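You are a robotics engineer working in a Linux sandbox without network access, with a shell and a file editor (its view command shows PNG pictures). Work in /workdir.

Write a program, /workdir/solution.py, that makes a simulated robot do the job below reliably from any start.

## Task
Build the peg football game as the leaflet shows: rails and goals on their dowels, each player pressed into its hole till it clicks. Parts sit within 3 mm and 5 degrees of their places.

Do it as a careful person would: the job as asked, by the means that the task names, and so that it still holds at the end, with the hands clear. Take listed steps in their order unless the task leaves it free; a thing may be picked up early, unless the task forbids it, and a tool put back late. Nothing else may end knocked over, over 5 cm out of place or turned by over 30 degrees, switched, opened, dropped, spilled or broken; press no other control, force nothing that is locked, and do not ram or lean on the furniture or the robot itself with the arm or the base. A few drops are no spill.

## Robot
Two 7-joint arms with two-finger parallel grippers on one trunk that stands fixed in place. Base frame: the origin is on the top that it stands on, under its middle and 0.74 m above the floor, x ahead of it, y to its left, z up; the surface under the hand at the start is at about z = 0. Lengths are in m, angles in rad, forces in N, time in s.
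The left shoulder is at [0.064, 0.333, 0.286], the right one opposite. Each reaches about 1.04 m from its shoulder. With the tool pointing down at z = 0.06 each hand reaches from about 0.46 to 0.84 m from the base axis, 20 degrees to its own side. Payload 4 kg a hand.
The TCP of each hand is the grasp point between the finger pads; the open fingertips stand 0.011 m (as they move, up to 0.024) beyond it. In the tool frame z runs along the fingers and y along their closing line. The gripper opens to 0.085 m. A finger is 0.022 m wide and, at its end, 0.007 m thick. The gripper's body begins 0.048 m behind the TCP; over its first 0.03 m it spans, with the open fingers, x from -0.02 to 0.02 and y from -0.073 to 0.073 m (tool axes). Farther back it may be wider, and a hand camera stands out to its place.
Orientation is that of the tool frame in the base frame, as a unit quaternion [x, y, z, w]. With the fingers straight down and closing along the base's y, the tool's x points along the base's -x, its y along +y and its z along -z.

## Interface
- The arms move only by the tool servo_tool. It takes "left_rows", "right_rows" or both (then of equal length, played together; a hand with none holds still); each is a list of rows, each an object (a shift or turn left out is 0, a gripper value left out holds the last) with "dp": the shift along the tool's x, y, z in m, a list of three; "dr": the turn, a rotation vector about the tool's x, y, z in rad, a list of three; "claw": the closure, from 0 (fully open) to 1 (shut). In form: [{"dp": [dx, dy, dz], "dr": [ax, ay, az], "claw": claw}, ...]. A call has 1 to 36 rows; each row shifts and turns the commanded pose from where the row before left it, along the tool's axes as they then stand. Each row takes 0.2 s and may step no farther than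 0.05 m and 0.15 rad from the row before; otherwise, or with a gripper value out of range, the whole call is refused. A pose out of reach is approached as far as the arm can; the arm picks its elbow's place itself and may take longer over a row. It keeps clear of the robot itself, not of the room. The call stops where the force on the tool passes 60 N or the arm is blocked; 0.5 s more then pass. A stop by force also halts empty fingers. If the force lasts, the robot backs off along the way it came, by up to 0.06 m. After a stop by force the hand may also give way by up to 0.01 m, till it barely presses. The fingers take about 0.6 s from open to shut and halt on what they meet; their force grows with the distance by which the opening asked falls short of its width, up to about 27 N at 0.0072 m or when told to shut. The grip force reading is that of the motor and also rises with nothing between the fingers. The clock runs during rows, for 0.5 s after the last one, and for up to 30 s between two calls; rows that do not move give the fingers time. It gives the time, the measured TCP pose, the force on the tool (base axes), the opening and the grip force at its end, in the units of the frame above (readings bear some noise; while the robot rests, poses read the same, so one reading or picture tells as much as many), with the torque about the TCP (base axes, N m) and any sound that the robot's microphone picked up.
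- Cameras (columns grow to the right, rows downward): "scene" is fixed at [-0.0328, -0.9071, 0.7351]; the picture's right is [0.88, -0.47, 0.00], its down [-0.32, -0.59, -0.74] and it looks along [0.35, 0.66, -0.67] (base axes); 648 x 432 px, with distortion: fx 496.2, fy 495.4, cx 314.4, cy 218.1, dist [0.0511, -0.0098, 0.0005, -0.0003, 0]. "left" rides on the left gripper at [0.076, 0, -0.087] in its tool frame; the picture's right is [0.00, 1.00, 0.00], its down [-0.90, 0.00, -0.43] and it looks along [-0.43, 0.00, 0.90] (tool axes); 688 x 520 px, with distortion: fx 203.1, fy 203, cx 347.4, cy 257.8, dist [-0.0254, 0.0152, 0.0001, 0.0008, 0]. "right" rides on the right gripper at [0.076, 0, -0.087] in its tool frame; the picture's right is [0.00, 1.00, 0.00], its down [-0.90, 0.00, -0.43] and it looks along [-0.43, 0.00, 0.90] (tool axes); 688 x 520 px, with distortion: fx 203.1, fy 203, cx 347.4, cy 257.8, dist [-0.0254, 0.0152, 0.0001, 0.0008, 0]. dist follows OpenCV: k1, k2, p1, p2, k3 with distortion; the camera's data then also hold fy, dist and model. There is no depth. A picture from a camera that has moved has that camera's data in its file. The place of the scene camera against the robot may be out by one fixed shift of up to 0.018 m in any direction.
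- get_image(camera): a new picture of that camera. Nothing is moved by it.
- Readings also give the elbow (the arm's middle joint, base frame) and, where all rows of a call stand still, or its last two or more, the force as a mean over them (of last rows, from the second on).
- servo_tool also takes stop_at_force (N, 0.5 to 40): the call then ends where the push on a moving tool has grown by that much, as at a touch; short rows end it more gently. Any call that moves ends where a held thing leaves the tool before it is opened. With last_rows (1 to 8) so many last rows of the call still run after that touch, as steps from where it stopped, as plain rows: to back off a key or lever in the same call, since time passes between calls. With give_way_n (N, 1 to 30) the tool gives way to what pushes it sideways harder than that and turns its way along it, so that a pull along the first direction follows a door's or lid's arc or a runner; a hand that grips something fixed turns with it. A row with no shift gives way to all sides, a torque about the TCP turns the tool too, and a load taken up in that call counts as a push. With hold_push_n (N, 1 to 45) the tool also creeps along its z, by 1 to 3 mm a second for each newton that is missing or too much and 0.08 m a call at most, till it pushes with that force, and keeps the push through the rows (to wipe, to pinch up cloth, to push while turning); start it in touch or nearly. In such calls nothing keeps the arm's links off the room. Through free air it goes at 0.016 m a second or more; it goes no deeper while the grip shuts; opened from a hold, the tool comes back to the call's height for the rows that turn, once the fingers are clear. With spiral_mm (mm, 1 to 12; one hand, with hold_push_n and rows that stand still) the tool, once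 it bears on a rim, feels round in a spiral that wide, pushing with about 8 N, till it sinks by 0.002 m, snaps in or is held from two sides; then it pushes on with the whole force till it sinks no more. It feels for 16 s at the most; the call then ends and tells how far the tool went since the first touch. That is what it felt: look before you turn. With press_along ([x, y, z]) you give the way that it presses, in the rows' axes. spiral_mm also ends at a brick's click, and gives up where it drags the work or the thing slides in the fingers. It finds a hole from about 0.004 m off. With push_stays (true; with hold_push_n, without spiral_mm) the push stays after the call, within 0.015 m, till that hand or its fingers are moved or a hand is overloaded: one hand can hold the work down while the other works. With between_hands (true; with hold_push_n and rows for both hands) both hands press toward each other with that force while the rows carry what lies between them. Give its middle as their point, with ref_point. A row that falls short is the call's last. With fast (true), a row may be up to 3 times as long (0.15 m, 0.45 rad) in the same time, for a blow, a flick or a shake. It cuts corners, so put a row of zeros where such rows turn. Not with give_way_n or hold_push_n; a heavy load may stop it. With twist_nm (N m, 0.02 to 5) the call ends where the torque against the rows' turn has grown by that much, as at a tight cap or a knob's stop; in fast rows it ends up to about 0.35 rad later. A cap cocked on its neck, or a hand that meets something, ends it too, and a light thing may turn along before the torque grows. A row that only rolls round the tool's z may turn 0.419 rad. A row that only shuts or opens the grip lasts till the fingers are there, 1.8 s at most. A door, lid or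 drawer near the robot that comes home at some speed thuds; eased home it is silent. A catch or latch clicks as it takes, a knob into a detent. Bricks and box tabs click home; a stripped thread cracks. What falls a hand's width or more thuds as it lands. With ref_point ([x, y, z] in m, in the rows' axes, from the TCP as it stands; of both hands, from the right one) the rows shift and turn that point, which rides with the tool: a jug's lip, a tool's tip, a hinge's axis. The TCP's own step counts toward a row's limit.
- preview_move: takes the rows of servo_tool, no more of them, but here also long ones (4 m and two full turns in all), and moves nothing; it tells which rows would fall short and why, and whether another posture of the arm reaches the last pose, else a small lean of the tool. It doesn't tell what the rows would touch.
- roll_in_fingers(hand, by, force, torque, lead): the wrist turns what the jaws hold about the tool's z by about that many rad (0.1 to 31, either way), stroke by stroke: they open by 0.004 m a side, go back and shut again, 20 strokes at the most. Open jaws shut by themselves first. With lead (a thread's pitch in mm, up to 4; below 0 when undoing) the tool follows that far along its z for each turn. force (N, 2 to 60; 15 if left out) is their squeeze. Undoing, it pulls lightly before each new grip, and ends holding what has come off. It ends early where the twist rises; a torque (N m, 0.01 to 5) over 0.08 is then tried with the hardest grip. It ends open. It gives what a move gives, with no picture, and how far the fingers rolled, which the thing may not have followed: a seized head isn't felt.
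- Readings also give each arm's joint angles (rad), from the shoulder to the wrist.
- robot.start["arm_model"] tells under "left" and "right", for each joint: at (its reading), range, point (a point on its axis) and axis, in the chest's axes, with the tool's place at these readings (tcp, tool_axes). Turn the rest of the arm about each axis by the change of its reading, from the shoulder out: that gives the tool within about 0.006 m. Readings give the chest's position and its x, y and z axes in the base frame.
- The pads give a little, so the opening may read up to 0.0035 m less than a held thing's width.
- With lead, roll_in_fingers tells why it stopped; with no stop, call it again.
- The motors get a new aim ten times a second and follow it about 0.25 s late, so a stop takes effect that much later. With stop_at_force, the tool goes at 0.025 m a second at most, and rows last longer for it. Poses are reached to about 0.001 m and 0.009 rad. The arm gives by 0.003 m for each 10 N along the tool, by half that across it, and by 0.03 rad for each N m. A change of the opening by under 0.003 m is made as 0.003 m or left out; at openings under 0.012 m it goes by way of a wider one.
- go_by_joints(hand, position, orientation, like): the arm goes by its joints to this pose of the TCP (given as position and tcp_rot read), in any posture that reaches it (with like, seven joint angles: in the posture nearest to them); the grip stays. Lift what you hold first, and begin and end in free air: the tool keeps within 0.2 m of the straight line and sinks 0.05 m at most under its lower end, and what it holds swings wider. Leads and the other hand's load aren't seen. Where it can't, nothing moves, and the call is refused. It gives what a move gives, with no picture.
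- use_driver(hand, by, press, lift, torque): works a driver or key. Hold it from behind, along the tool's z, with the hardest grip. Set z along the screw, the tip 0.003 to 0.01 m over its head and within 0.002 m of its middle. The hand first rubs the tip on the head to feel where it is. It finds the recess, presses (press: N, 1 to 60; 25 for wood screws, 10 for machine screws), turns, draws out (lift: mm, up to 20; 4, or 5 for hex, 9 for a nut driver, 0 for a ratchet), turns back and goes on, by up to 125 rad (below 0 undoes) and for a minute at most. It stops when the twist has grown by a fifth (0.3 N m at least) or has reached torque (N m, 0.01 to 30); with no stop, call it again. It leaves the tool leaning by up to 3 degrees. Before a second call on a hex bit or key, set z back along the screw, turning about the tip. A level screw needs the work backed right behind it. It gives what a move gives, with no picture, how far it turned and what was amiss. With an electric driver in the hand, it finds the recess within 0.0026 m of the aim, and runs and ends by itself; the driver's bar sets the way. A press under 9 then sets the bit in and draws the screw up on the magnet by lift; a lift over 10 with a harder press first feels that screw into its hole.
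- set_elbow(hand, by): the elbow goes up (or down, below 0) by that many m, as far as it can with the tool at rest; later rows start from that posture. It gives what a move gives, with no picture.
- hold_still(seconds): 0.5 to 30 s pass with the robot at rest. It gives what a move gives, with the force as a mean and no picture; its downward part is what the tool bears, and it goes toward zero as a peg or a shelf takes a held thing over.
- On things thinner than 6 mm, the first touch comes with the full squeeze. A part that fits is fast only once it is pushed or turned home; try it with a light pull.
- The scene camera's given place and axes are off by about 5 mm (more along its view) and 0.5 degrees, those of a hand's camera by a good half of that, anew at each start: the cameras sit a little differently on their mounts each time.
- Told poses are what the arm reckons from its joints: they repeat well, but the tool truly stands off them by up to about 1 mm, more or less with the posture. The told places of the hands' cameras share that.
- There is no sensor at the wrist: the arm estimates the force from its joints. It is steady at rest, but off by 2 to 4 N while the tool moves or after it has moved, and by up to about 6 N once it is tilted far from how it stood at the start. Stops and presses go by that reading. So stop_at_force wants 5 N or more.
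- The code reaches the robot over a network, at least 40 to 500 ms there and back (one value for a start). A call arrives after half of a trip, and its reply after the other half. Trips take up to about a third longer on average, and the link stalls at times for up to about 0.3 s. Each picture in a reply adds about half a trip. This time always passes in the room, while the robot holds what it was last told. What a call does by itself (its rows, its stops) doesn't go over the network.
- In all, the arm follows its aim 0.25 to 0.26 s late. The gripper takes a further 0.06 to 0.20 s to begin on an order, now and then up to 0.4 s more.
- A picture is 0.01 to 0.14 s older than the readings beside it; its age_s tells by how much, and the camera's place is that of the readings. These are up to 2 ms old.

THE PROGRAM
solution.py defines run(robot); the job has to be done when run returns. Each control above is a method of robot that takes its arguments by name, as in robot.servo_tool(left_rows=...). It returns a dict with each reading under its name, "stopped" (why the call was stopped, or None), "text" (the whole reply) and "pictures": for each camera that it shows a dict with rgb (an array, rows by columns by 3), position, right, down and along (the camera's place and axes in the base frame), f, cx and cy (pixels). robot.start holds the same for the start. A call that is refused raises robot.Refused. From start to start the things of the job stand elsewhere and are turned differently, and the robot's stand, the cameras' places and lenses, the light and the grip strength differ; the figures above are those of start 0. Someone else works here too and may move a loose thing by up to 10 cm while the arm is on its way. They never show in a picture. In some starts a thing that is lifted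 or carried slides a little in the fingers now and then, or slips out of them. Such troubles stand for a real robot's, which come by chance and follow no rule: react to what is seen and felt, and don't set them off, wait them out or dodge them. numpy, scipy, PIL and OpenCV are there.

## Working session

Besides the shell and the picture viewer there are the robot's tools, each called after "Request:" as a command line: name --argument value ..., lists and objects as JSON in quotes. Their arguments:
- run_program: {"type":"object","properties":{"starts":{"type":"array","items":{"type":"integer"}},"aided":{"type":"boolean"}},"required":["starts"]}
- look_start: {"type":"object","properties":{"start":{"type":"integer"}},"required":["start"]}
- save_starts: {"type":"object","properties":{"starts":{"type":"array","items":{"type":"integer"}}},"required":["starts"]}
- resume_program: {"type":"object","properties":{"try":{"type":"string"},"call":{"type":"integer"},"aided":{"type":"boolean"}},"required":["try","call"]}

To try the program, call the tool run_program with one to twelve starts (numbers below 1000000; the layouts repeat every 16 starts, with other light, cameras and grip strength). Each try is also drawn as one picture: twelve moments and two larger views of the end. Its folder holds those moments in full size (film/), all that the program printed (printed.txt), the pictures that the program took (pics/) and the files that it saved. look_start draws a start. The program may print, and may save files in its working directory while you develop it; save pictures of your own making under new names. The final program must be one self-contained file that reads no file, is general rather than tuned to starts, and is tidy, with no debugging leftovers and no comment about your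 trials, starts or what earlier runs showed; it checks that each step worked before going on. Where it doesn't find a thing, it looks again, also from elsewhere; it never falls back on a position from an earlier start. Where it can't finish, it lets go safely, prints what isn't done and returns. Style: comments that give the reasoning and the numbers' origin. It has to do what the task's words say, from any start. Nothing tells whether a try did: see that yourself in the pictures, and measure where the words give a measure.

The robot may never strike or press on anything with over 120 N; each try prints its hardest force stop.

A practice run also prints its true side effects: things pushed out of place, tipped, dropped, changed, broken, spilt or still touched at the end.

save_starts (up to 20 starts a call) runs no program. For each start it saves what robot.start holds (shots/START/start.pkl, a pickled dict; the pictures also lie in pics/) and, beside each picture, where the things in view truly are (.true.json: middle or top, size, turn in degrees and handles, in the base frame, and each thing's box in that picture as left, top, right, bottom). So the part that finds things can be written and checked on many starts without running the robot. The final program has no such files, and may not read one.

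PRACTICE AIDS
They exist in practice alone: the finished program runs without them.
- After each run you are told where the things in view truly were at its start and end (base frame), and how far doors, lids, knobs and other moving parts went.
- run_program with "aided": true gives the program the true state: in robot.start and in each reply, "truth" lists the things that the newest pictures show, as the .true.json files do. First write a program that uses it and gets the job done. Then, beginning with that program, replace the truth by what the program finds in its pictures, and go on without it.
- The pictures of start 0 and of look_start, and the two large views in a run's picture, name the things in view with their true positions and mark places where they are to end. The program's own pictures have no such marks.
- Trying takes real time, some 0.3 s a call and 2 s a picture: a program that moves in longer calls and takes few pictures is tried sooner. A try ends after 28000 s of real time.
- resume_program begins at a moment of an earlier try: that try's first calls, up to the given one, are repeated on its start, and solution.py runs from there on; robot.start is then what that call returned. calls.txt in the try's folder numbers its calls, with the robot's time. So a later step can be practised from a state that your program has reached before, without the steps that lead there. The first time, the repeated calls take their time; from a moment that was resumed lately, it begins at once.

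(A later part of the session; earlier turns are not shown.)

```bash
cd /workdir && cat src/g_job.py src/z_dev.py build.py
```

```text
# ------------------------------------------------------------------------------------------------
# The job
# ------------------------------------------------------------------------------------------------
def calibrate(views, boards):
    """The camera's place on its mount, from the pitch's lines in pictures of several poses; also the
    board's pose and the lines' typical miss in pixels. The spreads are those of the data sheet."""
    marks = []
    for view, board in zip(views, boards):
        points = apply(board, PITCH.points)
        good, uv, n = find_lines(view, points, PITCH.along @ board[:3, :3].T, 2 * MM)
        good &= view.sees(points) & (np.abs(dot(view.project(points) - uv, n)) < 0.9)
        marks.append((view, PITCH.points[good], uv[good], n[good]))

    def board_at(x):
        return flat(boards[0][0, 3] + x[6], boards[0][1, 3] + x[7], BOARD_TOP + x[8], yaw_of(boards[0]) + x[9])

    def misses(x):
        mount = pose(x[:3], x[3:6])
        return np.concatenate([dot(view.project(apply(board_at(x), points), view.told @ mount) - uv, n)
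                               for view, points, uv, n in marks] + [x[:3] / 0.003, x[3:6] / 0.005, [x[8] / 0.0002]])

    best = least_squares(misses, np.zeros(10), loss="soft_l1", f_scale=0.3, x_scale=1e-3)
    note("mount", best.x[:3] / MM, np.degrees(best.x[3:6]), best.x[8] / MM, np.percentile(np.abs(best.fun), [50, 90]))  #DEV
    return pose(best.x[:3], best.x[3:6]), board_at(best.x), np.percentile(np.abs(best.fun), 90)


class Part:
    """A loose part: its kind, its pose when last seen, and how often taking it has failed."""

    def __init__(self, kind, T):
        self.kind, self.shape, self.T, self.failures = kind, SHAPES[kind], T, 0


class Place:
    """A place on the board, as a pose in the board's frame."""

    def __init__(self, kind, x, y, turn):
        self.kind, self.shape, self.seat = kind, SHAPES[kind], flat(x * MM, y * MM, 0, turn)
        self.name = f"the {kind} at ({x:g}, {y:g}) mm on the board"
        self.filled = self.clicked = self.done = False
        self.seen = None                    # the part's pose in the seat's frame


class Builder:
    def __init__(self, robot):
        self.robot = robot
        self.arms = [Arm(robot, "right"), Arm(robot, "left")]
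        self.arm = None                     # the one at work; the other is parked
        self.board = None
        self.loose = []
        self.carrying = None                # the grip in which the hand holds a part
        self.places = [Place(kind, *spot) for kind, spots in STEPS for spot in spots]

    # ---- knowing where things are ----

    def room(self, but=None):
        things = [(part.shape, part.T) for part in self.loose if part is not but]
        things += [(place.shape, self.board @ place.seat) for place in self.places if place.filled and place is not but]
        balls = [np.column_stack([apply(T, shape.balls[:, :3]), shape.balls[:, 3]]) for shape, T in things]
        balls = np.concatenate(balls + [np.zeros((0, 4))])
        edge = apply(self.board, corners([(np.append(-BOARD_HALF, 0), np.append(BOARD_HALF, 0))]))[:, 0].max()
        self.farthest = max(getattr(self, "farthest", 0), edge + 0.01, balls[:, 0].max(initial=0))
        return Room(balls, self.farthest)

    def take_stock(self, view, kinds):
        """Adds the loose parts that a picture shows to those known."""
        for kind in kinds:
            shape = SHAPES[kind]
            found = find_players(view, shape, 0) if "player" in kind else find_blocks(view, kind, view.eye, 0.3, 0)
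            for best in found:
                spot = best.T[:3, 3]
                on_board = np.all(np.abs(apply(inv(self.board), spot)[:2]) < BOARD_HALF)
                known = any(part.kind == kind and norm(part.T[:3, 3] - spot) < 0.02 for part in self.loose)
                if best.share > 0.65 and norm((spot - view.eye)[:2]) < 0.8 * view.eye[2] and not on_board and not known:
                    self.loose.append(Part(kind, best.T))
                    note("found", kind, spot / MM, round(np.degrees(yaw_of(best.T))), round(best.share, 2))  #DEV

    def use(self, arm):
        if arm is not self.arm:
            for other in self.arms:
                if other is not arm:
                    other.park()
            self.arm = arm

    def sweep(self):
        """Pictures of the whole table, from three directions about each shoulder."""
        for arm in sorted(self.arms, key=lambda a: a is not self.arm):
            for azimuth in np.array([0.0, -0.75, 0.75]) * np.sign(arm.shoulder[1]):
                self.use(arm)
                spot = arm.shoulder + (0.26 * np.cos(azimuth), 0.26 * np.sin(azimuth), -0.07)
                arm.travel(hand_at(spot, azimuth), gap=FULL_GAP)
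                yield arm.look()

    def find_the_board(self, views):
        for view in views:
            board = find_board(view, BOARD_TOP)
            if board is not None:
                self.board = board
                return True
        return False

    def board_in(self, view):
        """Measures the board anew; someone may have moved it."""
        board = fit_board(view, self.board)
        if board is None:
            raise Trouble("the board is not where it was")
        self.board = board
        return board

    def calibrate(self, arm):
        """Pictures of the board from three headings tell the camera's sideways place on the hand;
        two heights and the board's known level tell the rest."""
        self.use(arm)
        views, boards = [], []
        middle = self.board[:3, 3]
        out = unit((middle - arm.shoulder) * (1, 1, 0))
        azimuth = np.arctan2(out[1], out[0])
        for turn, along, height in ((1.6, 0.03, 0.15), (0, -0.03, 0.19), (0, 0, 0.1), (-1.6, 0.03, 0.15)):
            spot = middle + along * out + height * UP
            arm.travel(arm.raised(hand_at(spot, azimuth + turn), 0), gap=FULL_GAP)
            views.append(arm.look())
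            boards.append(self.board_in(views[-1]))
        mount, board, miss = calibrate(views, boards)
        if miss > 0.8:
            raise Trouble("the board moved while it was measured")
        arm.mount, arm.calibrated, self.board = mount, True, board

    # ---- taking a part ----

    def choose(self, place):
        """The hand, part and grip that best reach both the part and the place."""
        options = []
        parts = [part for part in self.loose if part.kind == place.kind]
        rooms = [self.room(part) for part in parts]
        room = self.room()
        for arm in self.arms:
            for grip in grips_for(place.kind):
                put_cost, seat = best_turn(arm, room, place.shape, self.board @ place.seat, grip.tool, grip.opening)
                if put_cost > IMPOSSIBLE:
                    continue
                for part, others in zip(parts, rooms):
                    take_cost, T = best_turn(arm, others, part.shape, part.T, grip.tool, grip.opening)
                    cost = grip.cost + put_cost + take_cost + 0.7 * (arm is not self.arm) + 2 * part.failures
                    if take_cost < IMPOSSIBLE:
                        options.append((cost, arm, grip, part, T, seat))
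        for cost, arm, grip, part, T, seat in sorted(options, key=lambda option: option[0])[:12]:
            self.use(arm)
            if arm.can_follow([T @ grip.tool, seat @ grip.tool]):
                note("plan", place.name, arm.name, round(cost, 2), T[:3, 3] / MM, "grip", grip.tool[:3, 3] / MM, np.degrees(tilt_of(grip.tool @ DOWN)).round(), "headings", np.degrees([yaw_of(T @ grip.tool @ DOWN), yaw_of(seat @ grip.tool @ DOWN)]).round())  #DEV
                part.T = T
                return part, grip, inv(self.board) @ seat
        raise Trouble(f"no grip reaches both a {place.kind} and its place")

    def look_from_above(self, tool):
        """A picture for a working pose, best with the camera right over the work: with the picture
        from the pose itself, that gives two directions about 35 degrees apart."""
        arm, (heading, _) = self.arm, heading_and_tilt(tool)
        level = flat(tool[0, 3], tool[1, 3], CARRY_LEVEL, heading)
        shifts = ((-CAMERA_AHEAD, 0, 0), (-0.04, 0.06, 0), (-0.04, -0.06, 0), (0, 0.07, 0), (0, -0.07, 0), (0, 0, 0))
        poses = np.array([arm.raised(hand_at(apply(level, s), heading), 0) for s in shifts])
        costs = arm.strain(poses) + self.room().crowding(poses, arm.gap) + 0.1 * np.arange(len(poses))
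        costs += 15 * (poses[:, 2, 3] - CARRY_LEVEL) + 3 * ramp(norm(poses[:, :2, 3] - arm.shoulder[:2]), 0.2, 0.15)
        return poses[int(costs.argmin())]

    def confirm(self, part):
        """Looks whether a part still stands where it was seen, and measures it anew."""
        view = self.arm.look()
        best = seek_near(view, part.shape, part.T)
        note("confirm", (best.T[:3, 3] - part.T[:3, 3]) / MM, round(best.share, 2), best.count)  #DEV
        if best.share < 0.7:
            self.loose.remove(part)
            self.arm.go([self.arm.raised(self.arm.aim, 0.17)])
            self.take_stock(self.arm.look(), [part.kind])
            raise Trouble(f"the {part.kind} is not where it was")
        part.T = best.T
        return view

    def take(self, part, grip):
        """Grips a part and lifts it; returns its pose in the tool's frame. Someone may move it at
        any time, so it is looked at from above, just over its top and between the fingers."""
        arm, shape = self.arm, part.shape
        player = "player" in part.kind
        arm.travel(self.look_from_above(part.T @ grip.tool), gap=grip.opening)
        above = self.confirm(part)
        if player:
            self.take_stock(above, ["red player", "blue player"])
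        arm.travel(shifted(part.T @ grip.tool, (shape.tops[0, 2] + 6 * MM) * UP), level=0)
        view = self.confirm(part)
        if part.kind == "goal" and facing(view, part.T) is not part.T:
            part.T = part.T @ flat(0, 0, 0, np.pi)
            raise Trouble("the goal faces the other way")
        arm.settle(shifted(part.T @ grip.tool, (shape.tops[0, 2] + 6 * MM) * UP), np.zeros((1, 3)), 1.2 * MM)
        if arm.play([part.T @ grip.tool], step=0.005, stop_at_force=8):
            arm.rise(0.05)
            raise Trouble("the fingers met something")
        view = arm.look()
        best = fit([above, view], shape, part.T, (0.002, 0.002, 0.001, 0, 0, 0 if player else 0.02), (2.5, 1.5))
        close = fit([view], shape, best.T, (0.001, 0.001, 0, 0, 0, 0 if player else 0.01), (1.5,))
        note("both", (best.T[:3, 3] - part.T[:3, 3]) / MM, round(best.share, 2), round(close.share, 2), best.T[:3, 3] / MM, (close.T[:3, 3] - best.T[:3, 3]) / MM)  #DEV
        if close.share < 0.65:
            arm.rise(0.05)
            raise Trouble(f"the {part.kind} moved")
        part.T = close.T
        arm.settle(part.T @ grip.tool, np.zeros((1, 3)), 1.0 * MM)
        arm.set_gap(0)
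        held = inv(arm.tool) @ part.T
        note("gripped", arm.gap / MM, arm.force, held[:3, 3] / MM)  #DEV
        if abs(arm.gap - grip.width) > 3.5 * MM:
            arm.set_gap(grip.opening)
            arm.rise(0.05)
            raise Trouble("the fingers closed on nothing")
        self.loose.remove(part)
        self.carrying = grip
        arm.rise(0.016, step=0.005)
        # The closing fingers have centred the part and squared it to their pads.
        return pose(held[:3, 3] * (1, 0, 1), turn_of(inv(grip.tool)))

    # ---- putting it in ----

    def in_hand(self, view, shape, held):
        """The held part's pose in the tool's frame. It may have slid down the pads, and turned
        between them. One camera can hardly tell a player's slide from a shift toward the fingers'
        far side, nor see a rail's height and pitch; so small changes count as shifts, large ones
        as slides, and a rail is left to level itself on the dowels."""
        arm = self.arm
        if arm.gap < self.carrying.width - 3.5 * MM:
            raise Trouble("the part slipped out of the fingers")
        T = arm.tool @ held
        pads = pose(apply(held, [0, 0, 0]) * 0) @ inv(held) @ pose((0, 0, 0.012)) @ pose(turn=turn_of(held))
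        if len(shape.turns) == 2:
            best = fit([view], shape, T, (0.2 * MM, 0.4 * MM, 3 * MM, 0, 0.03, 0.005), (2.5, 1.5))
            change = inv(T) @ best.T
            new = T @ flat(0, change[1, 3], 0, yaw_of(change))
        else:
            poses = [T @ pads @ pose((0, 0, -slide), (0, pitch, 0)) @ inv(pads)
                     for slide in steps(-1, 14, 1) * MM for pitch in np.radians(steps(-12, 12, 3))]
            best = seek(view, shape, poses, (0.4 * MM, 0.4 * MM, 3 * MM, 0.005, 0.03, 0.005))
            if abs(best.T[2, 3] - T[2, 3]) < 1.3 * MM:
                best = fit([view], shape, shifted(best.T, (T[2, 3] - best.T[2, 3]) * UP), (MM, 0.4 * MM, 0.3 * MM, 0.005, 0.02, 0.005), (2, 1.5))
            new = best.T
        change = inv(T) @ best.T  #DEV
        note("in hand", change[:3, 3] / MM, np.degrees(turn_of(change)), round(best.share, 2), best.count, arm.gap / MM)  #DEV
        return inv(arm.tool) @ new if best.share > 0.6 else held

    def put(self, place, seat, grip, held):
        """Feels the held part onto its dowels or into its hole, pushes it down and lets go."""
        arm, shape = self.arm, place.shape
        # A side rail meets the end rails' tops before its dowels.
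        entry = 20 * MM if place.kind == "side rail" else ENGAGE
        arm.travel(arm.raised(self.board @ seat @ inv(held), CARRY_LEVEL))
        view = arm.look()
        held = self.in_hand(view, shape, held)
        arm.go([shifted(self.board_in(view) @ seat @ inv(held), (entry + 6 * MM) * UP)], step=0.025)
        for attempt in range(4):
            view = arm.look()
            held = self.in_hand(view, shape, held)
            home = self.board_in(view) @ seat @ inv(held)
            arm.settle(shifted(home, (entry + 4 * MM) * UP), apply(held, shape.joints))
            arm.clicked = False
            arm.push_down(entry + 8 * MM, 6, 1.5 * MM)
            left = arm.tool[2, 3] - home[2, 3]
            note("stage 1", (arm.tool[:3, 3] - home[:3, 3]) / MM, arm.force, arm.clicked)  #DEV
            if left > ENGAGE - 1.4 * MM and attempt >= 1:
                arm.feel_for_hole()
                left = arm.tool[2, 3] - home[2, 3]
                note("after spiral", (arm.tool[:3, 3] - home[:3, 3]) / MM)  #DEV
            if left < ENGAGE - 1.4 * MM:
                break
            arm.go([shifted(arm.aim, 5 * MM * UP)])
        else:
            note("NOT IN")  #DEV
        if "player" in place.kind:
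            arm.press_straight(home, 25, -1.5 * MM)
        elif left > 1.5 * MM:
            arm.push_down(left + 6 * MM, 12)
            note("stage 2", (arm.tool[:3, 3] - home[:3, 3]) / MM, arm.force, arm.clicked)  #DEV
        place.clicked = arm.clicked
        # The arm is unloaded first, or it would spring down as the fingers open.
        arm.go([shifted(arm.aim, (arm.tool[:3, 3] - arm.aim[:3, 3]))])
        arm.set_gap(grip.opening)
        self.carrying, place.filled = None, True
        place.seen = self.standing(arm.look(), place)
        arm.rise(shape.tops[0, 2] + 6 * MM)

    def standing(self, view, place):
        """The pose, in its seat's frame, of the part that stands on a place; None if none does."""
        seat = self.board_in(view) @ place.seat
        if len(place.shape.turns) == 2:
            best = fit([view], place.shape, seat, (MM, MM, MM, 0, 0.01, 0.01), (2.5, 1.5))
        else:
            leans = np.radians(steps(-8, 8, 2)) if "player" in place.kind else [0]
            poses = [seat @ pose((0, 0, z - ENGAGE), (a, b, 0)) @ pose(ENGAGE * UP) for z in steps(0, 10, 1) * MM for a in leans for b in leans]
            best = seek(view, place.shape, poses, (0.4 * MM, 0.4 * MM, 2 * MM, 0.04, 0.04, 0.005))
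        T = inv(seat) @ best.T
        note("seat", T[:3, 3] / MM, np.degrees(turn_of(T)), round(best.share, 2), best.count)  #DEV
        return T if best.share > 0.6 else None

    def pressing_pose(self, place, spot):
        """The shut fingertips on a spot. A leaning tool touches it with the tips' low edge."""
        arm = self.arm
        options = [(heading, lean) for lean in LEANS for heading in np.radians(np.arange(0, 360, 15))]
        tools = [hand_at(spot, heading, lean) @ pose((-np.sign(lean) * (FINGER_HALF - 0.5 * MM) * (abs(lean) > 0.2), 0, -tip_reach(0)))
                 for heading, lean in options]
        extra = [8 * lean ** 2 + 0.1 * abs(wrap(heading - yaw_of(arm.tool @ DOWN))) for heading, lean in options]
        costs = pose_costs(arm, self.room(place), tools, 0) + extra
        note("pressing pose", np.degrees(options[int(costs.argmin())]), round(costs.min(), 2))  #DEV
        return tools[int(costs.argmin())]

    def press(self, place):
        """Presses a part home with the shut fingertips, which take more force than the pads' friction."""
        arm, seat = self.arm, self.board @ place.seat
        heights = []
        for top in place.shape.tops:
            home = self.pressing_pose(place, apply(seat, top))
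            # A player that leans is met where its head is, and drawn upright.
            off = (apply(seat @ place.seen, top) - apply(seat, top)) * (1, 1, 0) * ("player" in place.kind)
            arm.travel(shifted(home, off + 0.014 * UP), level=0.1, gap=0)
            arm.clicked = False
            if "player" in place.kind:
                arm.settle(shifted(home, off + 0.012 * UP), np.zeros((1, 3)))
                arm.push_down(0.018, 6)
                arm.press_straight(shifted(arm.tool, -off) @ pose() if False else pose(np.append(arm.tool[:2, 3] - off[:2], home[2, 3])), 45, -0.003)
                place.clicked |= arm.clicked
            else:
                arm.push_down(0.025, 15, 2 * MM)
            heights.append(arm.tool[2, 3] - home[2, 3])
            note("pressed", (arm.tool[:3, 3] - home[:3, 3]) / MM, arm.force, arm.clicked)  #DEV
            arm.go([shifted(home, 0.02 * UP)])
        return max(heights)

    def fill(self, place):
        if not any(part.kind == place.kind for part in self.loose):
            for view in self.sweep():
                self.take_stock(view, list(SHAPES))
                if any(part.kind == place.kind for part in self.loose):
                    break
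        part, grip, seat = self.choose(place)
        if not self.arm.calibrated:
            self.calibrate(self.arm)
        held = self.take(part, grip)
        self.put(place, seat, grip, held)
        if place.seen is None:
            place.filled = False
            raise Trouble("the part does not stand on its place")
        if "player" in place.kind:
            for attempt in range(3):
                if place.clicked:
                    break
                self.press(place)
                place.seen = self.standing(self.arm.look(), place)
                if place.seen is None:
                    break
        elif "rail" in place.kind or place.seen[2, 3] > 1.2 * MM:
            self.press(place)
        place.done = True

    def run(self):
        views = [arm.view_of(self.robot.start["pictures"][arm.name]) for arm in self.arms]
        if not self.find_the_board(views[::-1]) and not self.find_the_board(self.sweep()):
            return
        for view in views:
            self.take_stock(view, list(SHAPES))
        for place in self.places:
            for attempt in range(4):
                try:
                    self.fill(place)
                    break
                except Trouble as trouble:
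                    print(f"{place.name}: {trouble}")
                    if self.carrying:
                        note("LOST OR STUCK", self.arm.gap, self.arm.tool[:3, 3], self.arm.reply.get("truth"))  #DEV
                        self.arm.go([self.arm.raised(self.arm.aim, 0.2)], gap=FULL_GAP if self.arm.gap < 0.005 else None)  #DEV
                        self.arm.look()  #DEV
                        self.carrying = None
        for arm in self.arms:
            arm.park()


def run(robot):
    robot = Log(robot)  #DEV
    try:  #DEV
        Builder(robot).run()
    finally:  #DEV
        robot.save()  #DEV


import pickle, time
np.set_printoptions(suppress=True, precision=2, linewidth=200)
CLOCK = [0, 0.0, 0]
trace = []


def note(*a):
    print(f"[{CLOCK[0]} {CLOCK[1]:.0f}s p{CLOCK[2]}]", *a)


class Log:
    def __init__(s, robot):
        s._r = robot; s.start = robot.start; s.Refused = robot.Refused; s.items = [('start', {}, s._strip(robot.start))]

    def _strip(s, r):
        r = dict(r); r['pictures'] = {c: {k: v for k, v in p.items() if k != 'rgb'} for c, p in r.get('pictures', {}).items()}
        return r

    def __getattr__(s, n):
        f = getattr(s._r, n)

        def g(**k):
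            r = f(**k); s.items.append((n, k, s._strip(r))); CLOCK[0] += 1; CLOCK[1] = r.get('time_s', CLOCK[1]); CLOCK[2] += n == 'get_image'
            if r.get('heard') and r['heard'] != 'snap': note('HEARD', r['heard'])
            return r
        return g

    def save(s):
        pickle.dump(s.items, open('log.pkl', 'wb'))
import glob,sys
final='final' in sys.argv
out=''
for f in sorted(glob.glob('src/*.py')):
    if final and 'z_dev' in f: continue
    for l in open(f):
        if final and l.rstrip().endswith('#DEV'): continue
        out+=l
if final: out=out.replace("def run(robot):\n        Builder","def run(robot):\n    Builder")
open('solution.py','w').write(out); compile(out,'solution.py','exec'); print(len(out.splitlines()),'lines')
```

Request:
run_program --starts '[17,26]' --aided true

```text
start 17: the program ran to its end; ended at 936 s after 649 calls; force stops 0; side effects: none; picture: runs/010_start17/film.png
truly, at the start (base frame, m): football board middle [0.316, -0.202, 0.016], turned -97.0 degrees; long side rail middle [0.33, 0.182, 0.014], turned 0.0 degrees; short end rail middle [0.33, 0.085, 0.014], turned 0.0 degrees; goal middle [0.377, -0.51, 0.024], turned 0.0 degrees; long side rail middle [0.33, 0.134, 0.014], turned 0.0 degrees; short end rail middle [0.33, 0.033, 0.014], turned 0.0 degrees; goal middle [0.437, -0.51, 0.024], turned 0.0 degrees; red player middle [0.315, -0.588, 0.026], turned -90.0 degrees; red player middle [0.26, -0.588, 0.026], turned -90.0 degrees; red player middle [0.205, -0.536, 0.026], turned -90.0 degrees; red player middle [0.315, -0.536, 0.026], turned -90.0 degrees; red player middle [0.205, -0.432, 0.026], turned -90.0 degrees; red player middle [0.205, -0.484, 0.026], turned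 -90.0 degrees; blue player middle [0.26, -0.432, 0.026], turned -90.0 degrees; blue player middle [0.26, -0.536, 0.026], turned -90.0 degrees; blue player middle [0.315, -0.484, 0.026], turned -90.0 degrees
truly, at the end (base frame, m): football board middle [0.314, -0.202, 0.016], turned -98.0 degrees; long side rail middle [0.416, -0.216, 0.031], turned 82.0 degrees; short end rail middle [0.293, -0.359, 0.031], turned 172.0 degrees; goal middle [0.333, -0.066, 0.041], turned 82.0 degrees; long side rail middle [0.212, -0.187, 0.031], turned 82.0 degrees; short end rail middle [0.336, -0.045, 0.031], turned -8.0 degrees; goal middle [0.295, -0.338, 0.041], turned -98.0 degrees; red player middle [0.329, -0.098, 0.033], turned -8.0 degrees; red player middle [0.32, -0.157, 0.033], turned 6.0 degrees; red player middle [0.269, -0.13, 0.034], turned 4.0 degrees; red player middle [0.378, -0.145, 0.033], turned -23.0 degrees; red player middle [0.36, -0.274, 0.032], turned -52.0 degrees; red player middle [0.257, -0.214, 0.033], turned -24.0 degrees; blue player middle [0.263, -0.174, 0.033], turned -21.0 degrees; blue player middle [0.251, -0.259, 0.033], turned -53.0 degrees; blue player middle [0.308, -0.246, 0.033], turned -38.0 degrees
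s p148] after spiral [ 0.37  0.93 -1.54]
[608 821s p149] seat [-0.21 -0.28  1.01] [ 0.    0.33 -0.07] 0.42 28
the side rail at (0, 103) mm on the board: the part does not stand on its place
[611 825s p150] facing 0.5396978 0.35664168 1.0
[611 825s p150] facing 0.5396978 0.35664168 1.0
[613 831s p151] facing 0.53340155 0.1878405 -1.0
[613 831s p151] facing 0.53340155 0.1878405 -1.0
[615 838s p152] facing 0.21658804 0.3014932 1.0
[615 838s p152] facing 0.21658804 0.3014932 1.0
[618 845s p153] facing 0.29120684 0.060212243 -1.0
[618 845s p153] facing 0.29120684 0.060212243 -1.0
[618 845s p153] facing 0.29761884 0.05262588 -1.0
[618 845s p153] facing 0.29761884 0.05262588 -1.0
[618 845s p153] facing 0.28825173 0.048067447 -1.0
[618 845s p153] facing 0.28825173 0.048067447 -1.0
[620 850s p154] facing 0.2994944 0.059511784 -1.0
[620 850s p154] facing 0.2994944 0.059511784 -1.0
the side rail at (0, 103) mm on the board: no grip reaches both a side rail and its place
[624 863s p156] facing 0.29372612 0.058614325 -1.0
[624 863s p156] facing 0.29372612 0.058614325 -1.0
[628 874s p158] facing 0.2518213 0.05007863 -1.0
[628 874s p158] facing 0.2518213 0.05007863 -1.0
[631 881s p159] facing 0.8686884 0.3414525 -1.0
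[631 881s p159] facing 0.8686884 0.3414525 -1.0
[633 887s p160] facing 0.57784826 0.1860886 -1.0
[633 887s p160] facing 0.57784826 0.1860886 -1.0
[635 894s p161] facing 0.22401886 0.31597131 1.0
[635 894s p161] facing 0.22401886 0.31597131 1.0
the side rail at (0, 103) mm on the board: no grip reaches both a side rail and its place
[637 900s p162] facing 0.5615675 0.3435923 1.0
[637 900s p162] facing 0.5615675 0.3435923 1.0
[639 905s p163] facing 0.58193755 0.19061817 -1.0
[639 905s p163] facing 0.58193755 0.19061817 -1.0
[641 912s p164] facing 0.21695432 0.30904144 1.0
[641 912s p164] facing 0.21695432 0.30904144 1.0
[644 919s p165] facing 0.28850624 0.048158973 -1.0
[644 919s p165] facing 0.28850624 0.048158973 -1.0
[644 919s p165] facing 0.28900114 0.08021382 -1.0
[644 919s p165] facing 0.28900114 0.08021382 -1.0
[644 919s p165] facing 0.31742385 0.062835366 -1.0
[644 919s p165] facing 0.31742385 0.062835366 -1.0
[646 924s p166] facing 0.3000954 0.060525786 -1.0
[646 924s p166] facing 0.3000954 0.060525786 -1.0
[648 931s p167] facing 0.2529306 0.049659967 -1.0
[648 931s p167] facing 0.2529306 0.049659967 -1.0
[648 931s p167] found goal [344.79 527.23   3.65] 92 0.66
the side rail at (0, 103) mm on the board: no grip reaches both a side rail and its place

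start 26: the program ran to its end; ended at 759 s after 533 calls; force stops 0; side effects: none; picture: runs/010_start26/film.png
truly, at the start (base frame, m): football board middle [0.256, 0.038, 0.016], turned -2.0 degrees; long side rail middle [0.304, 0.47, 0.014], turned -4.0 degrees; short end rail middle [0.297, 0.374, 0.014], turned -4.0 degrees; goal middle [0.377, -0.21, 0.024], turned 0.0 degrees; long side rail middle [0.301, 0.422, 0.014], turned -4.0 degrees; short end rail middle [0.294, 0.321, 0.014], turned -4.0 degrees; goal middle [0.437, -0.21, 0.024], turned 0.0 degrees; red player middle [0.315, -0.288, 0.026], turned -90.0 degrees; red player middle [0.26, -0.288, 0.026], turned -90.0 degrees; red player middle [0.205, -0.236, 0.026], turned -90.0 degrees; red player middle [0.315, -0.236, 0.026], turned -90.0 degrees; red player middle [0.205, -0.132, 0.026], turned -90.0 degrees; red player middle [0.205, -0.184, 0.026], turned -90.0 degrees; blue player middle [0.26, -0.132, 0.026], turned -90.0 degrees; blue player middle [0.26, -0.236, 0.026], turned -90.0 degrees; blue player middle [0.315, -0.184, 0.026], turned -90.0 degrees
truly, at the end (base frame, m): football board middle [0.256, 0.038, 0.016], turned -2.0 degrees; long side rail middle [0.261, 0.14, 0.031], turned -2.0 degrees; short end rail middle [0.099, 0.044, 0.031], turned -92.0 degrees; goal middle [0.394, 0.032, 0.041], turned -3.0 degrees; long side rail middle [0.252, -0.065, 0.031], turned -3.0 degrees; short end rail middle [0.415, 0.031, 0.031], turned -93.0 degrees; goal middle [0.119, 0.043, 0.041], turned -2.0 degrees; red player middle [0.324, 0.09, 0.033], turned -78.0 degrees; red player middle [0.189, -0.014, 0.033], turned -76.0 degrees; red player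 middle [0.211, 0.04, 0.033], turned -74.0 degrees; red player middle [0.274, -0.018, 0.033], turned -92.0 degrees; red player middle [0.152, 0.042, 0.033], turned -91.0 degrees; red player middle [0.194, 0.096, 0.033], turned -76.0 degrees; blue player middle [0.239, 0.093, 0.033], turned -78.0 degrees; blue player middle [0.279, 0.092, 0.033], turned -61.0 degrees; blue player middle [0.301, 0.036, 0.033], turned -78.0 degrees
 -2.3  1.7] False
[463 627s p105] seat [ 0.25 -0.48  0.05] [ 0.    0.03 -0.07] 0.95 54
[464 628s p105] pressing pose [270.   0.] 0.03
[466 633s p105] pressed [ 0.67 -0.04 -0.09] [-0.8 -0.6 -0.8] False
[467 634s p105] pressing pose [270.   0.] 0.04
[469 640s p105] pressed [-0.79 -0.1   0.01] [-1.2 -1.8 -0.1] False
[471 641s p105] plan the side rail at (0, -103) mm on the board left 0.11 [301.85 422.26   4.37] grip [ 2.12  0.   28.11] 8.0 headings [-4. -2.]
[473 646s p106] confirm [ 0.21 -0.19  0.  ] 1.0 85
[475 648s p107] confirm [-0.01  0.12  0.  ] 1.0 86
[475 648s p107] settled 0 0.95
[477 650s p108] both [-0.1   0.    0.41] 0.98 0.94 [301.95 422.2    4.77] [ 0.05 -0.01  0.  ]
[479 653s p108] settled 2 0.37
[480 654s p108] gripped 14.0 [-0.4  0.6  0.1] [ 1.87  0.34 27.83]
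[483 660s p109] in hand [-0.    0.24  0.33] [-0.   -0.47  0.15] 0.84 43 14.0
[485 662s p110] in hand [-0.01 -0.1   0.27] [ 0.   -0.37 -0.08] 0.83 39 14.0
[486 664s p110] settled 1 0.38
[487 668s p110] stage 1 [ 0.02 -0.38  0.64] [-0.7 -0.4  0.7] False
[490 671s p111] seat [-0.12  0.29  0.69] [-0.   -0.24 -0.11] 0.76 52
[491 672s p111] pressing pose [345.   0.] 0.07
[493 678s p111] pressed [-0.35  0.3   0.42] [-2.  -0.3  1.4] False
[494 679s p111] pressing pose [345.   0.] 0.02
[496 685s p111] pressed [0.65 0.58 0.72] [ 0.  -0.1  0.8] False
[501 697s p113] facing 0.15121311 0.1068783 -1.0
[501 697s p113] facing 0.15121311 0.1068783 -1.0
[503 704s p114] found side rail [305.87 470.19   4.75] 176 0.98
[504 704s p114] plan the side rail at (0, 103) mm on the board left 0.07 [305.87 470.19   4.75] grip [ 0.   0.  26.8] 0.0 headings [-4. -2.]
[506 711s p115] confirm [-1.23 -0.07  0.  ] 1.0 101
[508 713s p116] confirm [0.8  0.13 0.  ] 1.0 82
[509 715s p116] settled 1 0.87
[511 717s p117] both [-0.25 -0.12  0.49] 0.98 0.98 [305.19 470.14   5.25] [-0.    0.05  0.  ]
[512 719s p117] settled 1 0.74
[513 720s p117] gripped 14.0 [-1.4 -1.5  0.6] [-0.36 -0.01 26.45]
[516 725s p118] in hand [0.04 0.37 1.37] [-0.   -0.44  0.16] 0.88 43 14.0
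[518 728s p119] in hand [-0.   -0.28  0.05] [ 0.   -0.16 -0.12] 0.9 43 14.0
[521 732s p119] settled 3 0.33
[522 737s p119] stage 1 [-0.11  0.03 -0.48] [-2.1  1.1  3. ] False
[525 739s p120] seat [-0.3  -0.37  0.62] [ 0.   -0.2   0.05] 0.61 40
[526 741s p120] pressing pose [300.   8.] 0.32
[528 747s p120] pressed [-0.09 -0.72  1.08] [-0.5 -0.9  1.2] False
[529 748s p120] pressing pose [300.   0.] 0.01
[531 754s p120] pressed [-0.4   0.16 -0.24] [-0.6 -1.   0.2] False
```

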